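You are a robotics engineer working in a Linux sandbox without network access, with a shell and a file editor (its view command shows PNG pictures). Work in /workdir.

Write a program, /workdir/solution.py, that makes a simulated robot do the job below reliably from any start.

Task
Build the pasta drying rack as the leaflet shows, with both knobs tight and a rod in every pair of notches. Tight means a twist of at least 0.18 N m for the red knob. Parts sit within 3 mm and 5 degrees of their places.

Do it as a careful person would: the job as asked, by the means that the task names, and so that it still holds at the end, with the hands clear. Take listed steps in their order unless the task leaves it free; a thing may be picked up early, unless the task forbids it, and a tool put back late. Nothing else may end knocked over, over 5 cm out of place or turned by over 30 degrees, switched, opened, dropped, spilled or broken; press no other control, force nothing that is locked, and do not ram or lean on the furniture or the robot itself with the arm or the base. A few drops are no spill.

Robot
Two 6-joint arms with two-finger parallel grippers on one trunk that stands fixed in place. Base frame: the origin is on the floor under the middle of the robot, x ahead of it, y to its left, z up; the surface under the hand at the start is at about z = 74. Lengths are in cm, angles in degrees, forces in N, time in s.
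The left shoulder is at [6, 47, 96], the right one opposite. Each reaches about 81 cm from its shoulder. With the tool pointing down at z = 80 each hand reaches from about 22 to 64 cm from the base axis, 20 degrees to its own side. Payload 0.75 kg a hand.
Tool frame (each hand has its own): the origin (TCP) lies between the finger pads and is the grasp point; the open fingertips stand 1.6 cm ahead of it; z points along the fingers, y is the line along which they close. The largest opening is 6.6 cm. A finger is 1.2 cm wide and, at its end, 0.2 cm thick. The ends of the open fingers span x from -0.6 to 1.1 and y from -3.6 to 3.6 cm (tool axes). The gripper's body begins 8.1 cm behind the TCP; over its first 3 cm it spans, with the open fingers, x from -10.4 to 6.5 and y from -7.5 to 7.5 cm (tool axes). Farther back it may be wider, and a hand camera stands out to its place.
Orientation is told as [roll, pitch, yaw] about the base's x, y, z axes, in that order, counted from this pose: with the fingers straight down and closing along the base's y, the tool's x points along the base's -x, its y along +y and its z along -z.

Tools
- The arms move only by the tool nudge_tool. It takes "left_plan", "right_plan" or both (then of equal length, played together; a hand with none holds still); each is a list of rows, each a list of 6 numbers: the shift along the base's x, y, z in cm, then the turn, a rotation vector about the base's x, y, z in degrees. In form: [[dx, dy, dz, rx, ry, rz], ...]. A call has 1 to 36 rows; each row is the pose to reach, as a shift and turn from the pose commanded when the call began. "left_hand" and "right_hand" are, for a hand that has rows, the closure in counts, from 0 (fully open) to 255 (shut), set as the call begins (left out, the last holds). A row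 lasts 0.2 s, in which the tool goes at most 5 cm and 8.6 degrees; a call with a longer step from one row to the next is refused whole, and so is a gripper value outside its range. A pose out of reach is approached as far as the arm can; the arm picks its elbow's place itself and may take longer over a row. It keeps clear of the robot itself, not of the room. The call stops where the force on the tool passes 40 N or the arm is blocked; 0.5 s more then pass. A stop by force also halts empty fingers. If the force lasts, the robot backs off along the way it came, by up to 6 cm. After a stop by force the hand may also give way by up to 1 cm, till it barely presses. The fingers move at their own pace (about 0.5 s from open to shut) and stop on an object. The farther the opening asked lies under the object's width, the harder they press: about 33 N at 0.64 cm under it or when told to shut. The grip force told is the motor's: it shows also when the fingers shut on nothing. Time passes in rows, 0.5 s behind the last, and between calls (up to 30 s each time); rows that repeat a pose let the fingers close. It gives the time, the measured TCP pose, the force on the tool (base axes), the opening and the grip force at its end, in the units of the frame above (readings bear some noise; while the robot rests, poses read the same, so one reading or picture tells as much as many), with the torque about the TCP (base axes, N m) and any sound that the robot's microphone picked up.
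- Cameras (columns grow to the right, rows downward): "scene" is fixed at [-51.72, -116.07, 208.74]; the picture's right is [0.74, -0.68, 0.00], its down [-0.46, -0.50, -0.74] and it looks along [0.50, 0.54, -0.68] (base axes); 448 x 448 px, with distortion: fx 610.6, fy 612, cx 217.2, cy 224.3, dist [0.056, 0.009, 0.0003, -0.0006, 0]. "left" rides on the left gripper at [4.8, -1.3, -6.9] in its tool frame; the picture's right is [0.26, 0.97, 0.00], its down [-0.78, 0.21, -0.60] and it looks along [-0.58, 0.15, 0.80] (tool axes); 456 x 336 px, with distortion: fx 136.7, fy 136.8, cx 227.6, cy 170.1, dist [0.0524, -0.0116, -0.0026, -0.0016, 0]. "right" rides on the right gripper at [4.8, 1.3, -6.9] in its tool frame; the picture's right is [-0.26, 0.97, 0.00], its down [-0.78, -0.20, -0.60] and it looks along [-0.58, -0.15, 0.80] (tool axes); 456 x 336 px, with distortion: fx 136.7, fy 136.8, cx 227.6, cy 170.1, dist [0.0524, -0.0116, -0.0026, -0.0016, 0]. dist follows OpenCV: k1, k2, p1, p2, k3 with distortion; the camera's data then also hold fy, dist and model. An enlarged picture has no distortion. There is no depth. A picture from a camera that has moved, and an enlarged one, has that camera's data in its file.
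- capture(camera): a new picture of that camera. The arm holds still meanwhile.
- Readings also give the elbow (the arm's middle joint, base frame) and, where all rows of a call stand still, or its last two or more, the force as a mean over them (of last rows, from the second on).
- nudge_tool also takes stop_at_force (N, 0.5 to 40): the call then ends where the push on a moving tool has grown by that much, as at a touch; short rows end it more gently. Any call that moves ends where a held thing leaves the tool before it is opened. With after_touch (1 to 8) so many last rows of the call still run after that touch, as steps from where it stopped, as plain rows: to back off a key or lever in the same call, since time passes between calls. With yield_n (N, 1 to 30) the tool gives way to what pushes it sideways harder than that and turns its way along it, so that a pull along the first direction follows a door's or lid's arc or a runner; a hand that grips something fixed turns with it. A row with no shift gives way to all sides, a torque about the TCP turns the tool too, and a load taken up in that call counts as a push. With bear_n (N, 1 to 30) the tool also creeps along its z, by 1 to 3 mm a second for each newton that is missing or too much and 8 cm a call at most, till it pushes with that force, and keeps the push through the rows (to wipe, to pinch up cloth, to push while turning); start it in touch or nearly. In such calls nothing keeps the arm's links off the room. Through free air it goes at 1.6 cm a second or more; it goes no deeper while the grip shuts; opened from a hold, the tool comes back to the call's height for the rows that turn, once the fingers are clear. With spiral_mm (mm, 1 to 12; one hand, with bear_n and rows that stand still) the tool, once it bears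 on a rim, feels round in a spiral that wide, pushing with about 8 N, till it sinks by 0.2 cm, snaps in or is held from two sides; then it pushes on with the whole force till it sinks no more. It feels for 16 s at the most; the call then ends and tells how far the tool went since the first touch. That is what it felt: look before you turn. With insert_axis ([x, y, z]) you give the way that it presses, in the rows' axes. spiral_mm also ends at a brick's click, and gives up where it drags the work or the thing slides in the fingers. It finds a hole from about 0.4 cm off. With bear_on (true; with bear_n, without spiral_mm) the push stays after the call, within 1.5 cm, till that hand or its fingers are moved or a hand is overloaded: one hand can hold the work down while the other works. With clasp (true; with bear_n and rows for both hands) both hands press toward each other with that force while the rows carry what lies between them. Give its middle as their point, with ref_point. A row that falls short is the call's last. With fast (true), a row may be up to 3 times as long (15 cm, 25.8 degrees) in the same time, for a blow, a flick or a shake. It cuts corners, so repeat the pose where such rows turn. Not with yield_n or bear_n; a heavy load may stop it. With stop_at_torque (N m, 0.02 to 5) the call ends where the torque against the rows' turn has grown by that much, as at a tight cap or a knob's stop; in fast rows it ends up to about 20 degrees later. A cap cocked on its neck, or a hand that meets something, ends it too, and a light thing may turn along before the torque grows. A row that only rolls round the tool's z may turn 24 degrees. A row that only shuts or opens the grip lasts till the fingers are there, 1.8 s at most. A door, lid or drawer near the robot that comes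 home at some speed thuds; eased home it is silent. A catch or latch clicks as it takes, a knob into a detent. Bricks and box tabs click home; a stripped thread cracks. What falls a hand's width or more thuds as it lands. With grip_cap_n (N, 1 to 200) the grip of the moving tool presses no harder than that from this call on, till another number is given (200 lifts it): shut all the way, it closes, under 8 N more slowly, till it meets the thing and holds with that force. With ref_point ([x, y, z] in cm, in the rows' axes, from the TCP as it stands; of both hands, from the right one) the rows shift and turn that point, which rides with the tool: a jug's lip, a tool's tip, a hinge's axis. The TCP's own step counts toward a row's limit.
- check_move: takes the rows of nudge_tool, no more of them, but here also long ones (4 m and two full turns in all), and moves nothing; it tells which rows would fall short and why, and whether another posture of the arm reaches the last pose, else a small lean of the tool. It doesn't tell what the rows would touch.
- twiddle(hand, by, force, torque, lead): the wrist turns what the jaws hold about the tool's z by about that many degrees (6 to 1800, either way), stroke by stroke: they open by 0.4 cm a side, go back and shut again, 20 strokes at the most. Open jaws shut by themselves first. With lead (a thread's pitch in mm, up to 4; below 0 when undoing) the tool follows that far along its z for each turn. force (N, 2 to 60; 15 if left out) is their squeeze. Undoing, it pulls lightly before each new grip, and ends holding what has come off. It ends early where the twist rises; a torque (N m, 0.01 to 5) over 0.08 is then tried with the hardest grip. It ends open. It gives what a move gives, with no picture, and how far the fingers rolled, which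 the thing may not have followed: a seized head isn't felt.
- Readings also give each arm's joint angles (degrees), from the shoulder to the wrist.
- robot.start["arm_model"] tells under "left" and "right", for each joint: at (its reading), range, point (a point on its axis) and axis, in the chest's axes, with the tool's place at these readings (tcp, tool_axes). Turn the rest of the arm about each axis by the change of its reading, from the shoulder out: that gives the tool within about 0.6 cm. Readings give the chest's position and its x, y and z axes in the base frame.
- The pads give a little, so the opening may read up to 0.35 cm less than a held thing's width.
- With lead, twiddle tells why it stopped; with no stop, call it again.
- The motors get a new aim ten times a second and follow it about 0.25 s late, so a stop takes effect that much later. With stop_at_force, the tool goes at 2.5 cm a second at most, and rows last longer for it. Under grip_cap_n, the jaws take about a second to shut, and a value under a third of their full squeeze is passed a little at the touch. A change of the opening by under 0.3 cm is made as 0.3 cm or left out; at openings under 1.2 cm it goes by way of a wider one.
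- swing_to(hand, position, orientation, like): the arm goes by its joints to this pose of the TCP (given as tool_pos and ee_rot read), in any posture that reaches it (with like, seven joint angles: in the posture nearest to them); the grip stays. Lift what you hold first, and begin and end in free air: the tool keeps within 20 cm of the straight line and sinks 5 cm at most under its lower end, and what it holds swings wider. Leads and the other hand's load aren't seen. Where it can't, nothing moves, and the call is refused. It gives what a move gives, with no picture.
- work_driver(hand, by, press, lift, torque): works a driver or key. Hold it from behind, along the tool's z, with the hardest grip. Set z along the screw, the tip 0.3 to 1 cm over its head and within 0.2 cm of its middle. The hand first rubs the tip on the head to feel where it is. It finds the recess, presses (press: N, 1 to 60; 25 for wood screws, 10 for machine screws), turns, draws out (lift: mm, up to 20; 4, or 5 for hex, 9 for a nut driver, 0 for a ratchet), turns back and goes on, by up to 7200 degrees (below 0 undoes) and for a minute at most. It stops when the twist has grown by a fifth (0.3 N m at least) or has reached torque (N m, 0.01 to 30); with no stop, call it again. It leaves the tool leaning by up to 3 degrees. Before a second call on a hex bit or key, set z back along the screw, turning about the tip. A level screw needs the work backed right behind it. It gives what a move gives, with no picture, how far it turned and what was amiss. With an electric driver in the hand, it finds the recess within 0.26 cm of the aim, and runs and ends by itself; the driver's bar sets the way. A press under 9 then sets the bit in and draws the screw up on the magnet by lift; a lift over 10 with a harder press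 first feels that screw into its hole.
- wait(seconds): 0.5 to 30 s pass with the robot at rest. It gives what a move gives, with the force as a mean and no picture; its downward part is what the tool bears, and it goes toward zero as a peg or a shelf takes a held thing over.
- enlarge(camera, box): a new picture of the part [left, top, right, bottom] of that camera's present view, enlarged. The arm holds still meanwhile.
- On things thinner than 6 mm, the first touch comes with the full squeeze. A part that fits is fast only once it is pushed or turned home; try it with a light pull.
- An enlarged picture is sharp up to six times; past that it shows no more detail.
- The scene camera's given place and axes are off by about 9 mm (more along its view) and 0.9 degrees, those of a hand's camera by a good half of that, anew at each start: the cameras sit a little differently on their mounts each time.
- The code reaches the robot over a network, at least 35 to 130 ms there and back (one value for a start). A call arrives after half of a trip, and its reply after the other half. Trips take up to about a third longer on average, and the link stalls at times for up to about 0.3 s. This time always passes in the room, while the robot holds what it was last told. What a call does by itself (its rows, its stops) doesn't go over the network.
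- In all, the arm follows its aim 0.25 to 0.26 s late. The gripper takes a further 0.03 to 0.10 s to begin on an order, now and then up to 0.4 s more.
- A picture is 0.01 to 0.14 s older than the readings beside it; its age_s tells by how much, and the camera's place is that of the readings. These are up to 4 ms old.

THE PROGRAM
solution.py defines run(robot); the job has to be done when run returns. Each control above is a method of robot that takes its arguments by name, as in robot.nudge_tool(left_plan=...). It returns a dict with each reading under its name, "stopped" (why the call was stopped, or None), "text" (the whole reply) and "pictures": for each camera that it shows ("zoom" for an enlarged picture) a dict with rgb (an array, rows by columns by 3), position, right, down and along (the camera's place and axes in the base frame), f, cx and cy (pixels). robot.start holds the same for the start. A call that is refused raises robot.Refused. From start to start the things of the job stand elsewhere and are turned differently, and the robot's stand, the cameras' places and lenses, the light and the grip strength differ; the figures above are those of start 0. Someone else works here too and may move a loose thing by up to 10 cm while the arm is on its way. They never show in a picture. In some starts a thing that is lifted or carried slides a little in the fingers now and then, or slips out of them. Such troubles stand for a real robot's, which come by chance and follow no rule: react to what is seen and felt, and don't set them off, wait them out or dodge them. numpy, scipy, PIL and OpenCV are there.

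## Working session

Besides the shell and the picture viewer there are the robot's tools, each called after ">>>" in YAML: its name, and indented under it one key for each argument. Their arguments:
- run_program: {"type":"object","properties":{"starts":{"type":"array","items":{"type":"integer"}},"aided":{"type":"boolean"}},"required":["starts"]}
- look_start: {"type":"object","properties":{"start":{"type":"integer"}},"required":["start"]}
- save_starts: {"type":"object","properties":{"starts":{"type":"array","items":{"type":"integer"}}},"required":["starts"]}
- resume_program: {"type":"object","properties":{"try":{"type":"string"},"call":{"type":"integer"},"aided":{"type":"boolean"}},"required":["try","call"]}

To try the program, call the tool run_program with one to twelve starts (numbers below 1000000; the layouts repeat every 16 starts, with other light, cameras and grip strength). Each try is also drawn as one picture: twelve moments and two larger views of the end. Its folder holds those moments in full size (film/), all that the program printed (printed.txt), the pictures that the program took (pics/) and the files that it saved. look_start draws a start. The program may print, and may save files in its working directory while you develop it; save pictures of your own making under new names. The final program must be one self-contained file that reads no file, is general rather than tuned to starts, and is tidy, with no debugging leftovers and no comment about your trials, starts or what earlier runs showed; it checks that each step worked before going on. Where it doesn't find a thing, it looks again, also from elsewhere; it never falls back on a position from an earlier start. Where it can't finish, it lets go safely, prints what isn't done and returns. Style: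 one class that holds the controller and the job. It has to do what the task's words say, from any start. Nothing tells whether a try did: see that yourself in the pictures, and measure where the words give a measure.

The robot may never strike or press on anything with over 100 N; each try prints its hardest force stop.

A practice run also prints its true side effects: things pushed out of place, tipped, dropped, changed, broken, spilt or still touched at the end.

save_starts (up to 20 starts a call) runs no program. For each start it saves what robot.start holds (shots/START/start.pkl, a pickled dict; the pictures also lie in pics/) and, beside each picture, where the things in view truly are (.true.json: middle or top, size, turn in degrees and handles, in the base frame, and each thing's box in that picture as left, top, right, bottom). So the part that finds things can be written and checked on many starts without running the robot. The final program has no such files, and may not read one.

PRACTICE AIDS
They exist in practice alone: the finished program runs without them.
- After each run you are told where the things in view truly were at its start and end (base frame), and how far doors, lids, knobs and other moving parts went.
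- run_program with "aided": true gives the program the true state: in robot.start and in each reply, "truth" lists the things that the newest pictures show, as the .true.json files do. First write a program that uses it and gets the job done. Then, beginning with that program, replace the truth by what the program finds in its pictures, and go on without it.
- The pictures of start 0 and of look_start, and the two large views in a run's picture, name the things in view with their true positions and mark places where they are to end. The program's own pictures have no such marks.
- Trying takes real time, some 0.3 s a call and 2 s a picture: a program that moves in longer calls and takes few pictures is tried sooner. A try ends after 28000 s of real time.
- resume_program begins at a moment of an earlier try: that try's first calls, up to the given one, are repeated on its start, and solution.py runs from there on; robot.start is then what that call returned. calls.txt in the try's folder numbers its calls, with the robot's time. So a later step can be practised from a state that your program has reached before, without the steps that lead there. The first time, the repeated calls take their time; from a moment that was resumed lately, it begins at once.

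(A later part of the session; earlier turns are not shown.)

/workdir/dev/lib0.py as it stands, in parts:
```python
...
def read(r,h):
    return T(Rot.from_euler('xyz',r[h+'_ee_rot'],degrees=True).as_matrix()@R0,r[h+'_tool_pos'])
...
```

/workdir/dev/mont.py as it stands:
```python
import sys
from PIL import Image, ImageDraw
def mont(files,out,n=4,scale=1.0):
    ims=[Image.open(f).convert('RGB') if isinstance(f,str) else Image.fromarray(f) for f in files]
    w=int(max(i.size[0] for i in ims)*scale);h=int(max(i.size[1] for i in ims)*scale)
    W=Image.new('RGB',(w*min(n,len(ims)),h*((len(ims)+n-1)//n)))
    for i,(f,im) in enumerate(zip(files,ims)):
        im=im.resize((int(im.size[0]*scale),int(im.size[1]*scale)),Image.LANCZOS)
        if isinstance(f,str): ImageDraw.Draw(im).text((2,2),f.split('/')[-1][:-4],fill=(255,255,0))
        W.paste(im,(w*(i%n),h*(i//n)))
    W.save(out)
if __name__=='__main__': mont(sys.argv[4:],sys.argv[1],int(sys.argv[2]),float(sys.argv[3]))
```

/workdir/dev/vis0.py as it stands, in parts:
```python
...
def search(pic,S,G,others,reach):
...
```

View /tmp/m.png

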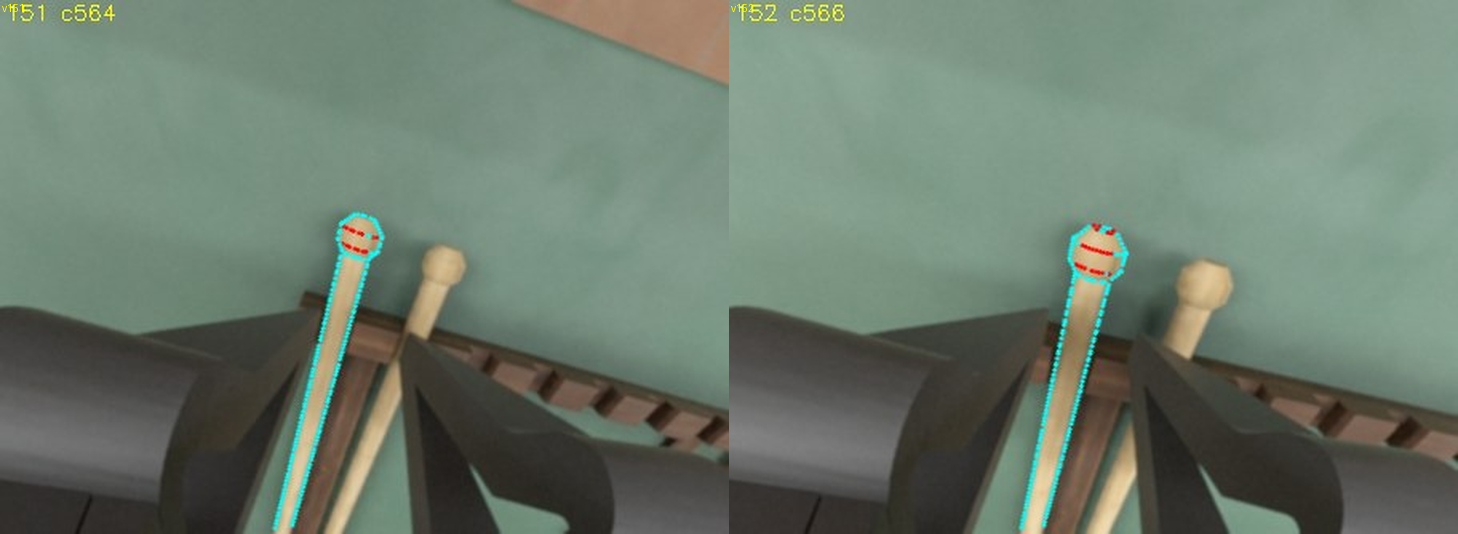

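```bash
cd /workdir; for n in 748 802 856 913; do sed -n "$n,$((n+11))p" runs/053_start61/log.txt | cut -c1-175; echo; done
```

```text
[424 597s] GRASP left rod 3 19
[425 599s]  drive left 15 2.0s  at [37.61 35.08 82.05] miss [-0.12 -0.06 -0.07  0.12  0.24  0.21] q [-0.19  0.11  0.03  0.05  0.13 -0.43] F [2.2, 0.1, 3.4] o 2.61
[425 599s]  settled True [-0.13 -0.06 -0.07  0.12  0.24  0.21]
[426 599s]   v 111 rod 3 OK q=0.84/0.50 n=267 d [ 0.    0.07  0.14 -0.35 -0.17  0.01]
[427 600s]  drive left 3 1.5s  at [37.51 34.91 78.46] miss [ 0.11  0.09  0.04  0.03 -0.02 -0.22] q [ 0.19  0.02 -0.16  0.05  0.13  0.37] F [1.2, 0.6, 3.1] o 2.61
[427 600s]  settled True [ 0.11  0.09  0.04  0.03 -0.02 -0.22]
[428 600s]   v 112 rod 3 OK q=0.84/0.50 n=246 d [ 0.02 -0.    0.02  0.04 -0.02 -0.  ]
[429 602s]  drive left 2 1.9s  at [37.68 35.05 76.  ] miss [-0.04 -0.05  0.02 -0.08 -0.37 -0.15] q [-0.14 -0.19  0.33  0.11 -0.5  -0.08] F [-6.8, 1.7, 6.2] o 2.61
[429 602s]  settled True [-0.03 -0.05  0.02 -0.08 -0.37 -0.15]
[430 604s]  gripped 0.59
[431 605s]  drive left 5 1.5s  at [37.8  35.13 82.04] miss [ 0.01  0.05 -0.03 -0.08  0.11 -0.05] q [ 0.15  0.07 -0.04 -0.16  0.05  0.32] F [-0.4, -0.7, -5.4] o 0.59
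[432 605s]   v 113 rod 3 OK q=0.78/0.50 n=192 d [ 0.3  -0.13  0.02 -1.38  1.85  5.09]

[460 643s] GRASP left rod 2 19
[461 645s]  drive left 15 2.0s  at [37.41 38.35 81.59] miss [ 0.08 -0.12  0.34 -0.16 -0.16 -0.48] q [-0.1  -0.47 -0.22 -0.17  0.48  0.5 ] F [0.9, -0.1, 2.0] o 2.61
[461 645s]  settled True [ 0.08 -0.12  0.34 -0.16 -0.16 -0.48]
[462 645s]   v 121 rod 2 OK q=0.85/0.50 n=266 d [ 0.05 -0.47  0.23 -1.08 -0.28 -0.01]
[463 646s]  drive left 3 1.5s  at [37.72 38.75 78.63] miss [ 0.04  0.07 -0.05  0.15 -0.19 -0.37] q [ 0.01  0.04  0.07  0.33 -0.26  0.12] F [2.1, -1.1, 3.3] o 2.61
[463 646s]  settled True [ 0.05  0.07 -0.05  0.15 -0.19 -0.37]
[464 646s]   v 122 rod 2 OK q=0.85/0.50 n=247 d [-0.02  0.02  0.05 -0.04  0.03 -0.  ]
[465 648s]  drive left 2 1.9s  at [37.57 38.85 76.  ] miss [ 0.25 -0.05  0.1   0.03 -0.59  0.38] q [-0.08 -0.12 -0.12  0.33 -0.33 -0.74] F [-3.7, 1.3, 7.0] o 2.61
[465 648s]  settled True [ 0.26 -0.05  0.1   0.03 -0.59  0.38]
[466 650s]  gripped 0.59
[467 651s]  drive left 5 1.4s  at [37.82 39.04 82.14] miss [-0.12 -0.01 -0.13 -0.05  0.72 -0.14] q [ 0.08  0.36 -0.22 -0.34  0.53  0.46] F [-1.1, -0.1, -5.1] o 0.59
[468 651s]   v 123 rod 2 OK q=0.79/0.50 n=193 d [ 0.14 -0.13  0.05 -1.29  1.6   4.35]

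[495 692s] GRASP left rod 7 544
[496 695s]  drive left 25 2.5s  at [56.82 47.79 81.86] miss [ 0.3  -0.1   0.21  0.12 -0.26  0.2 ] q [-0.16  0.2  -0.84  0.12  0.37 -0.42] F [-7.9, -1.2, 2.1] o 2.61
[497 695s]  drive left 1 0.8s  at [57.1  47.8  81.94] miss [-0.01 -0.08 -0.08 -0.23 -0.2   0.2 ] q [-0.   -0.08  0.33 -0.25 -0.44 -0.09] F [-4.9, 1.0, 0.2] o 2.61
[497 695s]  settled True [ 0.02 -0.11  0.13  0.1   0.29  0.19]
[498 695s]   v 131 rod 7 OK q=0.86/0.50 n=186 d [ 0.09 -1.02  0.61 -2.12  0.13 -0.01]
[499 697s]  drive left 3 1.5s  at [57.83 48.16 78.6 ] miss [-0.09  0.07  0.03  0.17 -0.03 -0.3 ] q [ 0.01 -0.21  0.35  0.2  -0.17  0.22] F [-8.5, -0.6, 2.0] o 2.61
[499 697s]  settled True [-0.09  0.07  0.03  0.17 -0.03 -0.3 ]
[500 697s]   v 132 rod 7 OK q=0.85/0.50 n=182 d [ 0.03  0.01 -0.02 -0.1   0.05 -0.  ]
[501 699s]  drive left 2 2.0s  at [57.87 48.18 76.34] miss [-0.14  0.01 -0.16  0.05  0.34 -0.13] q [-0.01  0.13  0.08  0.07  0.12  0.09] F [2.1, 0.8, 2.7] o 2.61
[502 700s]  drive left 1 0.9s  at [57.74 48.24 76.18] miss [-0.02 -0.05  0.   -0.12  0.11  0.2 ] q [-0.01  0.03 -0.07 -0.14  0.15 -0.14] F [4.0, -0.1, 4.0] o 2.61
[502 700s]  settled True [-0.02 -0.05  0.   -0.12  0.11  0.2 ]
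[503 701s]  gripped 0.59

[530 739s] GRASP left rod 4 544
[531 741s]  drive left 24 2.4s  at [56.77 44.52 81.75] miss [ 0.29  0.01  0.28 -0.28 -0.35  0.07] q [ 0.13  0.05 -0.68 -0.3   0.27  0.19] F [-8.6, -0.1, 1.7] o 2.61
[531 741s]  settled True [ 0.3   0.    0.28 -0.28 -0.35  0.07]
[532 741s]   v 141 rod 4 OK q=0.83/0.50 n=189 d [ 0.14 -1.71  0.33 -2.4   0.02 -0.02]
[533 743s]  drive left 3 1.5s  at [57.51 45.72 78.63] miss [-0.09 -0.02 -0.03 -0.11  0.06 -0.16] q [ 0.02 -0.1   0.26 -0.13 -0.1   0.24] F [-8.3, -0.7, 1.5] o 2.61
[533 743s]  settled True [-0.09 -0.02 -0.03 -0.11  0.06 -0.16]
[534 743s]   v 142 rod 4 OK q=0.83/0.50 n=181 d [ 0.11 -0.01  0.04 -0.1   0.12  0.  ]
[535 745s]  drive left 2 2.0s  at [57.43 45.63 76.15] miss [ 0.05  0.06  0.04  0.25 -0.2   0.3 ] q [-0.03 -0.09  0.07  0.31 -0.18 -0.5 ] F [-0.5, 0.4, 5.3] o 2.61
[535 745s]  settled True [ 0.05  0.06  0.04  0.25 -0.2   0.3 ]
[536 746s]  gripped 0.63
[537 747s]  drive left 5 1.5s  at [57.4  46.05 81.77] miss [ 0.07 -0.01  0.37 -0.06 -0.2  -0.17] q [ 0.01 -0.33 -0.17 -0.06  0.29  0.21] F [-0.2, 0.0, -5.7] o 0.59
[538 747s]   v 143 rod 4 OK q=0.80/0.50 n=152 d [ 0.03 -0.49  0.13 -0.8  -0.83  3.87]
```

```bash
cd /workdir; cat > /tmp/prog.py <<'E'
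import re,sys,glob
for f in sorted(glob.glob('/workdir/runs/053_*/log.txt')+glob.glob('/workdir/runs/040_*/log.txt')+glob.glob('/workdir/runs/038_*/log.txt')):
    L=open(f).read().split('\n'); out=[]
    for i,l in enumerate(L):
        m=re.search(r'GRASP left rod (\d) (\d+)',l)
        if m:
            for k in L[i+1:i+9]:
                n=re.search(r'v \d+ rod \d OK.* d \[(.*)\]',k)
                if n:
                    d=[float(x) for x in n.group(1).split()]; out.append('%5.2f/%4.1f'%(d[1],d[3])); break
    if out: print(f.split('/')[3][-7:],' '.join(out))
E
python3 /tmp/prog.py
```

```text
start41 -0.09/-0.2 -0.07/-0.2  0.11/-0.1  0.32/-0.1  0.19/ 0.1  0.24/ 0.1  0.26/ 0.3 -0.21/-0.1
start42  0.03/-0.1 -0.12/-0.0 -0.26/-0.2 -0.31/-0.5 -0.25/-0.3 -0.22/-0.3 -0.16/-0.4 -0.30/-0.5
start43  0.15/-0.2  0.06/-0.1  0.04/-0.1 -0.09/-0.0 -0.25/-0.4  0.07/-0.1 -0.18/-0.5 -0.22/-0.7
start45  0.03/-0.1  0.03/-0.2 -0.11/-0.6 -0.08/-0.6  0.01/-0.4 -0.01/-0.1 -0.07/ 0.2 -0.19/ 0.1
start46  0.21/-0.1  0.12/-0.1  0.02/ 0.4 -0.13/ 0.3 -0.10/ 0.3  0.09/-0.1 -0.18/-0.1 -0.28/-0.1
start47 -0.12/-0.0 -0.14/-0.2 -0.03/-0.1  0.02/ 0.2 -0.05/ 0.1 -0.09/-0.2 -0.10/-0.3  0.07/ 0.3
start48 -0.04/-0.1  0.03/-0.2  0.10/-0.3  0.19/-0.3  0.13/-0.1  0.07/-0.1  0.05/-0.0  0.15/-0.2
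start49 -0.20/-0.3 -0.09/-0.2  0.02/-0.1 -1.18/-4.0  1.00/-4.3 -1.18/-4.1 -0.04/-0.2 -0.05/ 0.0 -0.03/-0.1
start50  0.01/-0.0  0.17/ 0.5  0.20/ 1.3  0.54/ 1.9  0.82/ 2.5  0.15/ 3.5 -0.10/-0.4 -0.04/-0.2 -0.22/-0.4
start51 -0.01/ 0.0  0.15/ 0.2  0.19/ 0.2  0.03/ 0.5  0.10/ 0.5  0.09/ 0.5  0.05/ 0.5  0.13/ 0.1  0.10/-0.1
start52 -0.02/-0.1  0.23/-0.2  0.28/-0.4 -0.05/-0.0  0.38/-0.6  0.49/-0.9  0.51/-1.0  0.58/-1.3
start53 -0.04/-0.1 -0.01/-0.3  0.20/-0.5  0.15/-0.3  0.18/-0.7  0.29/ 0.2  0.11/-0.0
start55  0.35/-0.4  0.03/-0.2 -0.12/-0.0 -0.16/-0.1 -0.18/ 0.1 -0.06/-0.1 -0.14/ 0.1 -0.25/-0.3
start56 -0.04/-0.0 -0.17/-0.1 -0.19/-0.1 -0.21/-0.5 -0.18/-0.6 -0.33/-0.6 -0.28/-0.6 -0.00/-0.1
start58  0.08/-0.2 -0.01/-0.1 -0.12/ 0.0 -0.09/ 0.0 -0.29/-0.4 -0.37/-0.8 -0.33/-0.9
start60 -0.01/-0.1 -0.41/-1.0 -0.51/-1.4 -0.33/-0.5 -0.73/-2.0 -0.75/-2.6 -0.86/-2.9 -1.00/-3.0
start61  0.07/-0.3 -0.47/-1.1 -1.02/-2.1 -1.71/-2.4  0.70/-2.8
start62  0.14/-0.2  0.01/-0.1 -0.13/ 0.3 -0.28/ 0.2 -0.31/ 0.0 -0.32/-0.0 -0.23/ 0.1  0.19/-0.2
start63 -0.14/-0.2 -0.28/-0.4 -0.22/-0.5 -0.12/-0.2 -0.14/-0.3 -0.13/-0.5 -0.37/-1.0 -0.05/-0.2
start64  0.02/ 0.1  0.07/-0.0  0.05/-0.1  0.11/-0.2 -0.11/ 0.3  0.14/-0.4  0.19/-0.5  0.11/-0.1
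start65 -0.16/-0.2 -0.10/-0.2  0.04/-0.1 -0.13/ 0.0 -0.17/ 0.2 -0.14/ 0.0 -0.02/ 0.0
start66 -0.05/-0.0 -0.17/-0.2 -0.17/-0.2 -0.10/-0.2 -0.21/-0.6 -0.25/-0.6 -0.11/-0.2 -0.13/-0.1
start67  0.00/-0.0  0.07/ 0.1 -0.06/ 0.6 -0.01/ 0.1  0.07/ 0.2  0.18/-0.3  0.48/-0.6 -0.03/-0.0
start68  0.07/-0.1  0.14/ 0.1  0.19/-0.1  0.37/-0.4  0.25/-0.2  0.03/ 0.0  0.30/-0.1
```

```bash
cd /workdir; cd runs/053_start61; python3 ../../dev/mont.py /tmp/m.png 2 1.5 v122.jpg v123.jpg v142.jpg v143.jpg; grep -n "left bias\|v .* left " log.txt | cut -c1-160 | head; grep -n "v .* left " log.txt | tail -5 | cut -c1-160; grep "v .* left " ../053_start62/log.txt | head -4| cut -c1-160;  grep "left bias" ../053_start6*/log.txt | cut -c1-190
```

```text
2:[4 4s]   v 1 left OK q=0.67/0.37 n=100 d [ 0.48 -0.51  0.19  0.48 -0.11 -0.97]
4:[6 7s]   v 2 left OK q=0.54/0.33 n=104 d [ 0.01 -0.01 -0.04 -0.07  0.01 -0.1 ]
6:[8 9s]   v 3 left OK q=0.55/0.30 n=104 d [ 0.01 -0.   -0.04 -0.01  0.03 -0.04]
8:[10 11s]   v 4 left OK q=0.63/0.31 n=104 d [-0.    0.   -0.03 -0.01 -0.05 -0.03]
99:[22 23s] left bias [-0.23 -0.34 -0.57 -0.5   0.09  1.71] sd [0.09 0.13 0.21 0.1  0.17 0.13] cam [ 4.3  -0.58 -7.19]
984:[573 796s]   v 153 left OK q=0.63/0.19 n=104 d [-0.01  0.01 -0.04  0.01 -0.03 -0.08]
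986:[575 798s]   v 154 left OK q=0.58/0.25 n=104 d [-0.   -0.   -0.05  0.03  0.01 -0.08]
988:[577 800s]   v 155 left OK q=0.56/0.26 n=104 d [-0.   -0.   -0.05  0.02 -0.   -0.07]
990:[579 802s]   v 156 left OK q=0.57/0.20 n=101 d [-0.01  0.01 -0.03  0.01 -0.02 -0.05]
8:[10 11s]   v 4 left OK q=0.63/0.31 n=104 d [-0.    0.   -0.03 -0.01 -0.05 -0.03]
984:[573 796s]   v 153 left OK q=0.63/0.19 n=104 d [-0.01  0.01 -0.04  0.01 -0.03 -0.08]
986:[575 798s]   v 154 left OK q=0.58/0.25 n=104 d [-0.   -0.   -0.05  0.03  0.01 -0.08]
988:[577 800s]   v 155 left OK q=0.56/0.26 n=104 d [-0.   -0.   -0.05  0.02 -0.   -0.07]
990:[579 802s]   v 156 left OK q=0.57/0.20 n=101 d [-0.01  0.01 -0.03  0.01 -0.02 -0.05]
[4 3s]   v 1 left OK q=0.85/0.65 n=104 d [-0.23  0.21  0.42 -0.25 -0.33  0.26]
[6 4s]   v 2 left OK q=0.85/0.59 n=104 d [-0.01  0.    0.01  0.02 -0.08  0.02]
[8 7s]   v 3 left OK q=0.85/0.57 n=104 d [-0.    0.    0.01 -0.04 -0.04  0.02]
[10 8s]   v 4 left OK q=0.77/0.54 n=104 d [-0.   -0.    0.02  0.   -0.   -0.03]
../053_start60/log.txt:[22 23s] left bias [-0.28 -0.09 -0.3   0.76  1.87 -0.99] sd [0.08 0.12 0.2  0.09 0.15 0.13] cam [ 4.51 -1.58 -7.81]
../053_start61/log.txt:[22 23s] left bias [-0.23 -0.34 -0.57 -0.5   0.09  1.71] sd [0.09 0.13 0.21 0.1  0.17 0.13] cam [ 4.3  -0.58 -7.19]
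../053_start62/log.txt:[22 19s] left bias [-0.99  0.11  0.13  2.34 -0.26  1.2 ] sd [0.11 0.14 0.23 0.13 0.2  0.15] cam [ 4.95 -1.58 -7.35]
../053_start62/log.txt:[105 125s] left bias [-0.96  0.15  0.11  2.37 -0.21  1.14] sd [0.11 0.14 0.23 0.13 0.19 0.14] cam [ 4.96 -1.56 -7.36]
../053_start62/log.txt:[127 151s] left bias [-0.96  0.17  0.09  2.39 -0.18  1.1 ] sd [0.12 0.14 0.23 0.13 0.19 0.13] cam [ 4.96 -1.55 -7.36]
../053_start63/log.txt:[22 19s] left bias [-1.77  0.26  0.01  4.44 -1.07 -4.84] sd [0.1  0.12 0.2  0.12 0.2  0.14] cam [ 4.53 -1.01 -7.5 ]
../053_start64/log.txt:[22 19s] left bias [-1.34  0.21  0.07  2.95 -2.06  3.73] sd [0.1  0.13 0.21 0.12 0.19 0.12] cam [ 3.91 -1.31 -6.65]
../053_start65/log.txt:[22 20s] left bias [-0.17 -0.12  0.08 -1.1  -0.19  3.51] sd [0.09 0.13 0.22 0.1  0.18 0.14] cam [ 4.88 -1.92 -7.46]
../053_start66/log.txt:[22 20s] left bias [-0.02  0.11 -0.03  0.42 -0.43  0.51] sd [0.09 0.13 0.22 0.11 0.19 0.14] cam [ 4.56 -1.9  -7.64]
../053_start66/log.txt:[186 226s] left bias [ 0.02  0.13 -0.03  0.44 -0.46  0.47] sd [0.1  0.13 0.22 0.1  0.18 0.12] cam [ 4.56 -1.9  -7.65]
../053_start67/log.txt:[22 19s] left bias [ 0.31 -0.14  0.1  -1.11 -1.24  1.55] sd [0.1  0.14 0.23 0.13 0.21 0.18] cam [ 5.36 -1.63 -7.57]
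../053_start68/log.txt:[22 21s] left bias [ 0.19 -0.2  -0.03  0.33 -1.54  0.54] sd [0.1  0.13 0.22 0.13 0.21 0.14] cam [ 4.53 -1.8  -7.36]
../053_start68/log.txt:[351 480s] left bias [ 0.24 -0.2  -0.03  0.34 -1.55  0.56] sd [0.11 0.14 0.22 0.12 0.2  0.13] cam [ 4.53 -1.8  -7.36]
../053_start69/log.txt:[22 20s] left bias [-0.55  0.02  0.1  -0.03 -1.36 -1.04] sd [0.08 0.12 0.2  0.09 0.17 0.15] cam [ 5.14 -1.12 -6.95]
```

View /tmp/m.png

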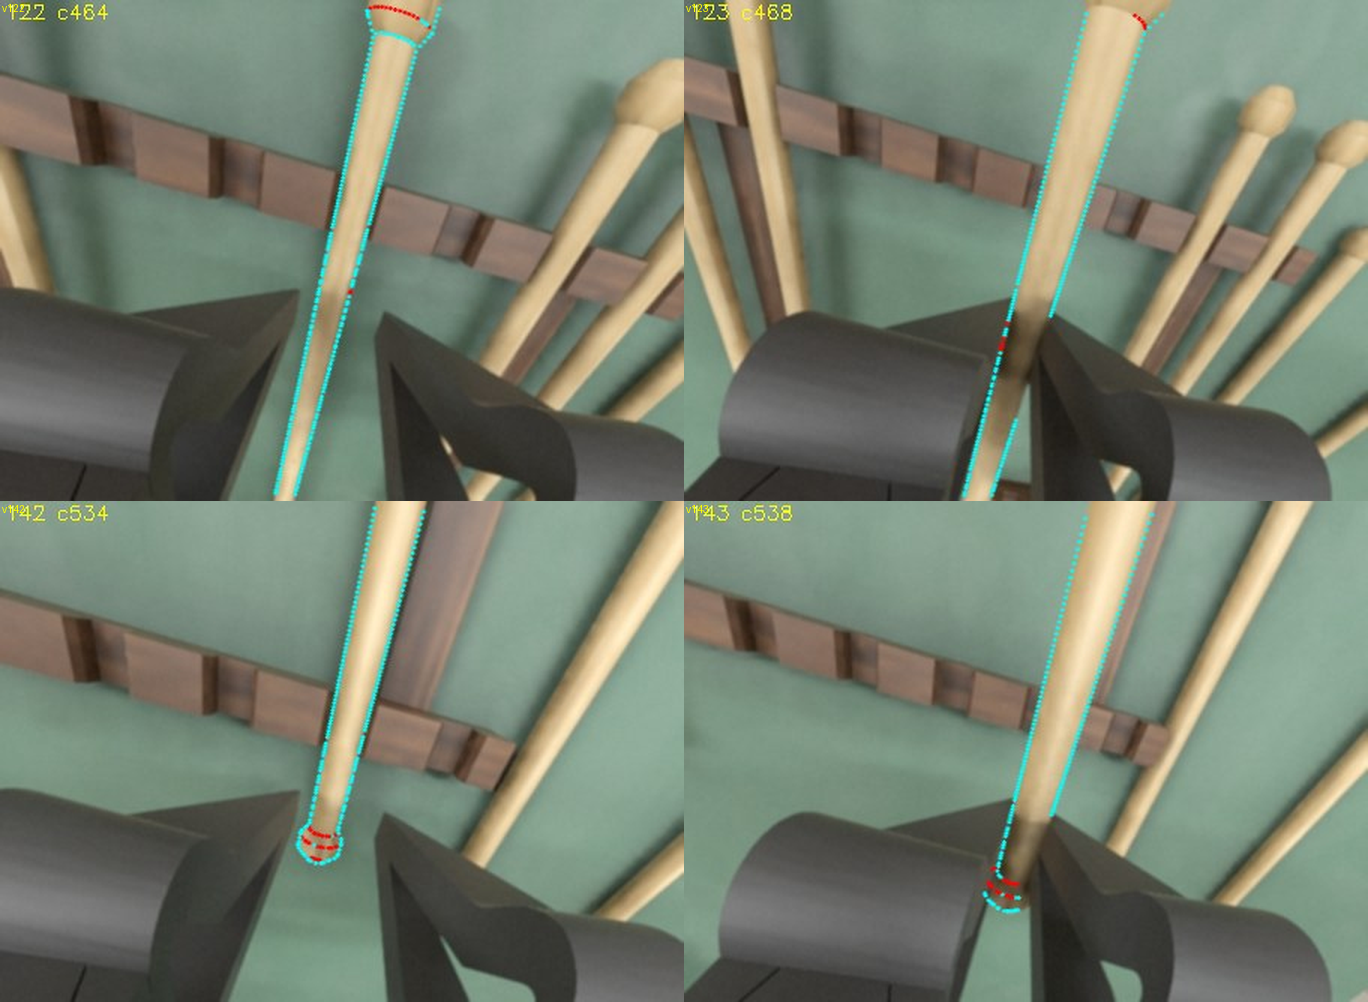

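```bash
cd /workdir; python3 dev/mont.py /tmp/m.png 2 1.7 runs/053_start61/v001.jpg runs/053_start61/v002.jpg runs/053_start62/v001.jpg runs/053_start60/v002.jpg; cat src/c_vision.py; for d in runs/053_* runs/040_* runs/038_*; do echo -n "${d: -2}: "; grep -E "v [0-9]+ (left|right) " $d/log.txt | head -10 | awk '{printf "%s ", substr($7,3)}'; echo; done
```

```text
    # ------------------------------------------------------------------ fitting models to pictures

    @staticmethod
    def project(view, points):
        return points[..., :2] / np.maximum(points[..., 2:], 0.3) * view.focal + view.centre

    @staticmethod
    def rays(view, pixels):
        return np.c_[(pixels - view.centre) / view.focal, np.ones(len(pixels))]

    @staticmethod
    def tints(image):
        """For a sample of pixels: the logarithms of red and of blue over green, and the brightness."""
        colours = cv2.blur(image.astype(np.float32), (3, 3))[::3, ::3].reshape(-1, 3) + 4
        return np.c_[np.log(colours[:, [0, 2]] / colours[:, [1]]), colours.mean(1)]

    @staticmethod
    def likeness(colours, green):
        """How much colours look like each material, given the table's colour in this camera."""
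        colours = np.maximum(colours, 0) + 4
        glare = ramp(colours, 220, 258)  # highlights wash the colour out
        u = np.log(colours[..., 0] / colours[..., 1]) - green[0] - 0.27 + 0.14 * glare[..., 0]
        v = np.log(colours[..., 2] / colours[..., 1]) - green[1] - 0.15 - 0.08 * glare[..., 1]
        light = np.log(colours.sum(-1) / 3 / green[2])
        redness = u + 0.55 * v
        red = ramp(u + v, 0.17, 0.3)
        grey = ramp(np.abs(u), 0.16, 0.09) * ramp(v, -0.2, -0.12)
        black = grey * ramp(light, -0.3, -0.55)
        pine = ramp(u, -0.04, 0.04) * ramp(v, -0.09, -0.17) * ramp(redness, 0.1, 0.02)
        walnut = ramp(u, 0.02, 0.1) * ramp(redness, -0.02, 0.06) * ramp(light, 0.35, 0.1)
        walnut = np.maximum(walnut, ramp(light, -0.65, -0.9) * ramp(u, -0.2, -0.08)) * (1 - red)
        return np.stack([pine, walnut, red, grey * ramp(light, -0.6, -0.3), black, np.ones_like(u),
                         ramp(u, -0.06, -0.16)], -1)

    @staticmethod
    def cast(things, rays):
        """Depth, material and face normal of what each camera ray meets first."""
        depth, material, normal = np.full(len(rays), 1e3), np.full(len(rays), ANY), np.zeros((len(rays), 3))

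        def note(index, distance, hit, stuff, face):
            hit = hit & (distance > 0) & (distance < depth[index])
            depth[index[hit]] = distance[hit]
            material[index[hit]] = np.broadcast_to(stuff, hit.shape)[hit]
            normal[index[hit]] = np.broadcast_to(face, hit.shape + (3,))[hit]

        for shape, pose in things:
            origin, way = -pose[:3, 3] @ pose[:3, :3], rays @ pose[:3, :3] + 1e-9
            a, b = (shape.low - origin) / way, (shape.high - origin) / way
            index = np.flatnonzero(np.maximum(np.minimum(a, b).max(1), 0) < np.maximum(a, b).min(1))
            way = way[index]
            if not len(index):
                continue
            if len(shape.materials):
                slope = (way @ shape.normals.T).reshape(len(way), -1, 6)
                reach = (shape.offsets - shape.normals @ origin).reshape(-1, 6) / slope
                entries = np.where(slope < 0, reach, -1e9)
                entry = entries.max(2)
                entry[(entry > np.where(slope > 0, reach, 1e9).min(2)) | (entry < 0)] = 1e4
                rows, first = np.arange(len(way)), entry.argmin(1)
                face = shape.normals[6 * first + entries[rows, first].argmax(1)] @ pose[:3, :3].T
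                note(index, entry[rows, first], True, shape.materials[first], face)
            for (z0, r0), (z1, r1) in zip(shape.profile, shape.profile[1:]):
                taper = (r1 - r0) / (z1 - z0)
                radius, growth = r0 + taper * (origin[2] - z0), taper * way[:, 2]
                square, along = (way[:, :2] ** 2).sum(1) - growth ** 2, way[:, :2] @ origin[:2] - radius * growth
                chord = along ** 2 - square * (origin[:2] @ origin[:2] - radius ** 2)
                entry = (-along - np.sqrt(np.maximum(chord, 0))) / square
                z = origin[2] + entry * way[:, 2]
                note(index, entry, (chord > 0) & (z > z0) & (z < z1), shape.material, -taper * pose[:3, 2])
            for (z, radius), side in zip([*shape.profile[:1], *shape.profile[-1:]], (-2, 2)):
                entry = (z - origin[2]) / way[:, 2]
                hit = np.linalg.norm(origin[:2] + entry[:, None] * way[:, :2], axis=1) < radius
                note(index, entry, hit, shape.material, side * pose[:3, 2])
        return depth, material, normal

    @staticmethod
    def outline(shape, pose):
        """Points on a shape's edges and on the contours of its round pieces, with their tangents."""
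        eye = -pose[:3, 3] @ pose[:3, :3]
        curves = []
        for z, radius in shape.profile:
            angle = np.arange(0, 2 * np.pi, 0.1 / radius)
            curves.append(np.c_[radius * np.cos(angle), radius * np.sin(angle), np.full(len(angle), z)])
        for (z0, r0), (z1, r1) in zip(shape.profile, shape.profile[1:]):
            z, taper = np.arange(z0 + 0.04, z1, 0.09), (r1 - r0) / (z1 - z0)
            grazing = (r0 + taper * (eye[2] - z0)) / np.hypot(*eye[:2])
            for side in (-1, 1) if abs(grazing) < 1 else ():
                angle = np.arctan2(eye[1], eye[0]) + side * np.arccos(grazing)
                curves.append(np.c_[np.outer(r0 + taper * (z - z0), (np.cos(angle), np.sin(angle))), z])
        curves = [curve for curve in curves if len(curve) > 2]
        return (np.vstack([shape.points] + curves),
                np.vstack([shape.steps] + [np.gradient(curve, axis=0) for curve in curves]))

    def visible_edges(self, view, shape, pose, others):
        """Evenly spread edge points that should show in the picture, and the materials beside them."""
        points, steps = self.outline(shape, pose)
        seen = carry(pose, points)
        pixels = self.project(view, seen)
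        tangent = self.project(view, carry(pose, points + steps)) - pixels
        length = np.linalg.norm(tangent, axis=1)
        keep = np.flatnonzero((seen[:, 2] > 1.5) & (pixels > 3).all(1) & (pixels < view.size - 4).all(1)
                              & (length * seen[:, 2] > 0.015 * view.focal))
        spacing = np.clip(length[keep].sum() / 900, 2.5, 7)
        keep = keep[np.diff(np.cumsum(length[keep]) // spacing, prepend=-1) > 0]
        pixels, tangent, distance = pixels[keep], tangent[keep] / length[keep, None], seen[keep, 2]
        normal = tangent[:, ::-1] * (-1, 1)
        probes = np.vstack([pixels + side * normal for side in (-0.1, 0.1, -2.0, 2.0)])
        depth, material, face = [a.reshape((4, len(keep)) + a.shape[1:])
                                 for a in self.cast([(shape, pose)] + others, self.rays(view, probes))]

        def bends(i, j):
            return np.abs(face[i] - face[j]).sum(1) > 0.5

        if STEEL in shape.materials:  # whether a rail or the board shows beside the tray hangs on a hair
            material[np.isin(material, (PINE, WALNUT))] = ANY
        border = material[0] != material[1]
        crease = (bends(0, 1) | (np.abs(depth[0] - depth[1]) > 0.3)) & ~bends(0, 2) & ~bends(1, 3)
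        good = ((np.abs(depth[:2].min(0) - distance) < 0.15 + 0.012 * distance) & (border | crease)
                & (material[0] == material[2]) & (material[1] == material[3]))
        if BLACK not in shape.materials:
            good &= (material != BLACK).all(0)
        return SimpleNamespace(index=keep[good], points=points[keep[good]], pixels=pixels[good], normal=normal[good],
                               tangent=tangent[good], sides=material[:2, good], border=border[good],
                               outward=(np.sign(depth[3] - depth[2]) * border * view.focal / distance)[good])

    def match_edges(self, view, edges, reach):
        """Adds to each edge point its likeliest places along its normal, within `reach` pixels."""
        offsets = np.arange(-reach - 3, reach + 3.01, 0.5)
        line = edges.pixels[:, None] + offsets[:, None] * edges.normal[:, None]
        colours = sum(cv2.remap(view.image, (line + side * edges.tangent[:, None]).astype(np.float32), None,
                                cv2.INTER_LINEAR, borderMode=cv2.BORDER_REPLICATE) for side in (-1.2, 0, 1.2)) / 3
        like, rows = self.likeness(colours, view.green), np.arange(len(line))
        before, after = like[rows, :, edges.sides[0]], like[rows, :, edges.sides[1]]
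        before, after = [np.where((side == ANY)[:, None], 1 - 0.85 * other, own)
                         for side, own, other in zip(edges.sides, (before, after), (after, before))]
        agreement = (0.5 * (before[:, :-12] + before[:, 2:-10]) + 0.03) * (0.5 * (after[:, 12:] + after[:, 10:-2]) + 0.03)
        slope = np.linalg.norm(colours[:, 2:] - colours[:, :-2], axis=2)
        left, peak, right = slope[:, 4:-6], slope[:, 5:-5], slope[:, 6:-4]
        strength = np.where(edges.border[:, None], peak ** 2 / (peak ** 2 + 30), 0.5 * peak ** 2 / (peak ** 2 + 120))
        score = strength * agreement * ((peak >= left) & (peak > right))
        best = rows[:, None], np.argsort(-score, 1)[:, :4]
        fine = np.clip(0.25 * (left - right)[best] / np.minimum((left + right - 2 * peak)[best], -1e-6), -0.5, 0.5)
        edges.found = (edges.pixels * edges.normal).sum(1)[:, None] + offsets[6:-6][best[1]] + fine
        edges.score = score[best]

    def edge_errors(self, view, edges, pose, sigma):
        """Pixel error, weight and derivative by the part's own twist, for each edge point."""
        seen = carry(pose, edges.points)
        misses = edges.found - (self.project(view, seen) * edges.normal).sum(1)[:, None]
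        shares = edges.score * np.exp(-0.5 * (misses / sigma) ** 2)
        shares /= shares.sum(1, keepdims=True) + 0.15
        weight = shares.sum(1)
        slope = np.c_[edges.normal, -(edges.normal * seen[:, :2]).sum(1) / seen[:, 2]]
        slope = slope * view.focal / seen[:, 2:] @ pose[:3, :3]
        return (shares * misses).sum(1) / (weight + 1e-9), weight, np.c_[slope, np.cross(edges.points, slope)]

    def fit(self, view, shape, guess, spread, others):
        """Fits a shape whose pose in the camera is `guess` with covariance `spread`; None if out of sight."""
        pose, stiffness, reach = guess, np.linalg.inv(spread), None
        while True:
            edges = self.visible_edges(view, shape, pose, others)
            if edges.border.sum() < 10:
                return None
            if reach is None:
                self.match_edges(view, edges, 3)
                slope = self.edge_errors(view, edges, pose, 1)[2]
                reach = int(np.clip(2.5 * np.sqrt(np.percentile((slope @ spread * slope).sum(1), 80)), 5, 40))
            self.match_edges(view, edges, reach)
            for sigma in np.geomspace(max(0.6 * reach, 1), max(0.2 * reach, 0.7), 6):
                error, weight, slope = self.edge_errors(view, edges, pose, sigma)
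                pull = slope.T * weight / (2 * sigma) ** 2
                back = stiffness @ to_twist(invert(pose) @ guess)
                pose = pose @ to_pose(np.linalg.solve(pull @ slope + stiffness, pull @ error + back))
            if reach <= 3:
                break
            reach = max(3, int(reach / 2.2))
        error, weight, slope = self.edge_errors(view, edges, pose, 0.8)
        pull = slope.T * weight / 1.2 ** 2
        swell = edges.outward * weight / 1.2 ** 2  # the whole outline may look a hair thicker or thinner
        pull -= np.outer(slope.T @ swell, swell) / (swell @ edges.outward + (0.012 + 0.0007 * guess[2, 3]) ** -2)
        rim = slope[edges.border]
        weakest = eigvalsh(rim.T * weight[edges.border] @ rim + stiffness, rim.T @ rim + 2 * stiffness)[0]
        return SimpleNamespace(pose=pose, information=pull @ slope, gradient=pull @ error, edges=edges, weight=weight,
                               count=len(rim), quality=float(weight[edges.border].mean()), weakest=weakest)

59: 0.80/0.64 0.80/0.60 0.82/0.58 0.73/0.43 0.80/0.66 0.79/0.55 0.82/0.58 0.73/0.49 0.81/0.56 0.76/0.45 
60: 0.65/0.47 0.57/0.22 0.54/0.26 0.69/0.42 0.67/0.19 0.78/0.57 0.80/0.57 0.64/0.26 0.81/0.55 0.81/0.54 
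61: 0.67/0.37 0.54/0.33 0.55/0.30 0.63/0.31 0.72/0.36 0.81/0.60 0.81/0.58 0.65/0.28 0.81/0.56 0.78/0.50 
62: 0.85/0.65 0.85/0.59 0.85/0.57 0.77/0.54 0.82/0.67 0.83/0.61 0.84/0.58 0.72/0.31 0.86/0.57 0.81/0.51 
63: 0.79/0.63 0.78/0.49 0.79/0.52 0.75/0.55 0.81/0.69 0.81/0.60 0.81/0.59 0.73/0.32 0.84/0.57 0.79/0.54 
64: 0.77/0.58 0.75/0.46 0.75/0.38 0.70/0.49 0.77/0.60 0.81/0.60 0.84/0.59 0.72/0.26 0.81/0.55 0.78/0.45 
65: 0.80/0.62 0.79/0.57 0.81/0.56 0.81/0.55 0.76/0.48 0.79/0.60 0.83/0.59 0.77/0.41 0.83/0.56 0.81/0.55 
66: 0.80/0.62 0.74/0.53 0.61/0.32 0.67/0.35 0.78/0.62 0.81/0.57 0.81/0.56 0.71/0.44 0.85/0.55 0.81/0.54 
67: 0.83/0.62 0.86/0.58 0.71/0.36 0.69/0.34 0.77/0.62 0.79/0.53 0.78/0.54 0.76/0.50 0.79/0.52 0.75/0.41 
68: 0.82/0.63 0.79/0.59 0.82/0.58 0.79/0.56 0.77/0.58 0.73/0.53 0.71/0.52 0.71/0.34 0.80/0.54 0.79/0.55 
69: 0.81/0.63 0.81/0.58 0.83/0.56 0.80/0.55 0.79/0.59 0.75/0.51 0.80/0.56 0.76/0.52 0.85/0.55 0.80/0.54 
70: 0.79/0.59 0.66/0.34 0.76/0.52 0.81/0.55 0.75/0.42 0.83/0.60 0.84/0.58 0.76/0.51 0.83/0.56 0.84/0.55 
47: 0.83/0.65 0.81/0.59 0.77/0.44 0.82/0.57 0.80/0.63 0.80/0.57 0.82/0.57 0.76/0.39 0.83/0.56 0.80/0.51 
48: 0.84/0.68 0.77/0.48 0.79/0.47 0.81/0.57 0.80/0.66 0.79/0.60 0.80/0.59 0.70/0.25 0.80/0.54 0.81/0.56 
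49: 0.80/0.62 0.82/0.59 0.74/0.47 0.80/0.56 0.77/0.54 0.79/0.61 0.82/0.60 0.74/0.36 0.79/0.56 0.79/0.55 
50: 0.55/0.02 0.54/0.08 0.51/0.04 0.52/0.08 0.83/0.63 0.83/0.58 0.83/0.56 0.77/0.55 0.84/0.55 0.82/0.54 
51: 0.82/0.62 0.84/0.60 0.81/0.57 0.77/0.54 0.82/0.63 0.82/0.56 0.80/0.55 0.76/0.50 0.80/0.53 0.77/0.46 
52: 0.80/0.63 0.82/0.60 0.83/0.58 0.79/0.56 0.82/0.63 0.74/0.52 0.74/0.51 0.78/0.54 0.83/0.55 0.80/0.55 
53: 0.83/0.67 0.81/0.61 0.83/0.59 0.82/0.57 0.81/0.61 0.77/0.56 0.82/0.57 0.74/0.45 0.85/0.55 0.81/0.54 
54: 0.75/0.58 0.65/0.26 0.76/0.51 0.76/0.54 0.70/0.21 0.83/0.61 0.80/0.59 0.67/0.31 0.85/0.57 0.82/0.55 
55: 0.83/0.63 0.81/0.59 0.80/0.56 0.78/0.52 0.74/0.54 0.78/0.55 0.79/0.56 0.73/0.47 0.81/0.56 0.83/0.55 
56: 0.85/0.64 0.82/0.57 0.84/0.57 0.72/0.40 0.76/0.61 0.83/0.61 0.81/0.56 0.79/0.56 0.84/0.56 0.73/0.37 
57: 0.69/0.53 0.64/0.34 0.73/0.42 0.62/0.43 0.73/0.44 0.76/0.47 0.81/0.59 0.66/0.26 0.74/0.49 0.77/0.52 
58: 0.81/0.65 0.78/0.51 0.79/0.52 0.76/0.53 0.78/0.62 0.78/0.56 0.80/0.58 0.71/0.27 0.82/0.56 0.78/0.52 
41: 0.82/0.63 0.75/0.56 0.82/0.56 0.80/0.55 0.84/0.62 0.82/0.57 0.81/0.56 0.75/0.50 0.85/0.55 0.83/0.54 
42: 0.79/0.63 0.83/0.61 0.83/0.58 0.77/0.56 0.76/0.52 0.73/0.58 0.77/0.58 0.72/0.30 0.70/0.39 0.76/0.45 
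43: 0.82/0.65 0.78/0.58 0.80/0.57 0.79/0.52 0.80/0.63 0.84/0.61 0.84/0.59 0.76/0.52 0.86/0.57 0.82/0.55 
44: 0.78/0.65 0.74/0.42 0.79/0.56 0.76/0.48 0.76/0.49 0.81/0.58 0.81/0.58 0.69/0.47 0.78/0.55 0.72/0.43 
45: 0.75/0.55 0.70/0.42 0.71/0.37 0.69/0.49 0.79/0.52 0.83/0.60 0.82/0.57 0.74/0.51 0.81/0.55 0.80/0.54 
46: 0.84/0.67 0.81/0.59 0.81/0.58 0.71/0.33 0.79/0.62 0.78/0.59 0.81/0.57 0.72/0.35 0.83/0.57 0.75/0.45 
```

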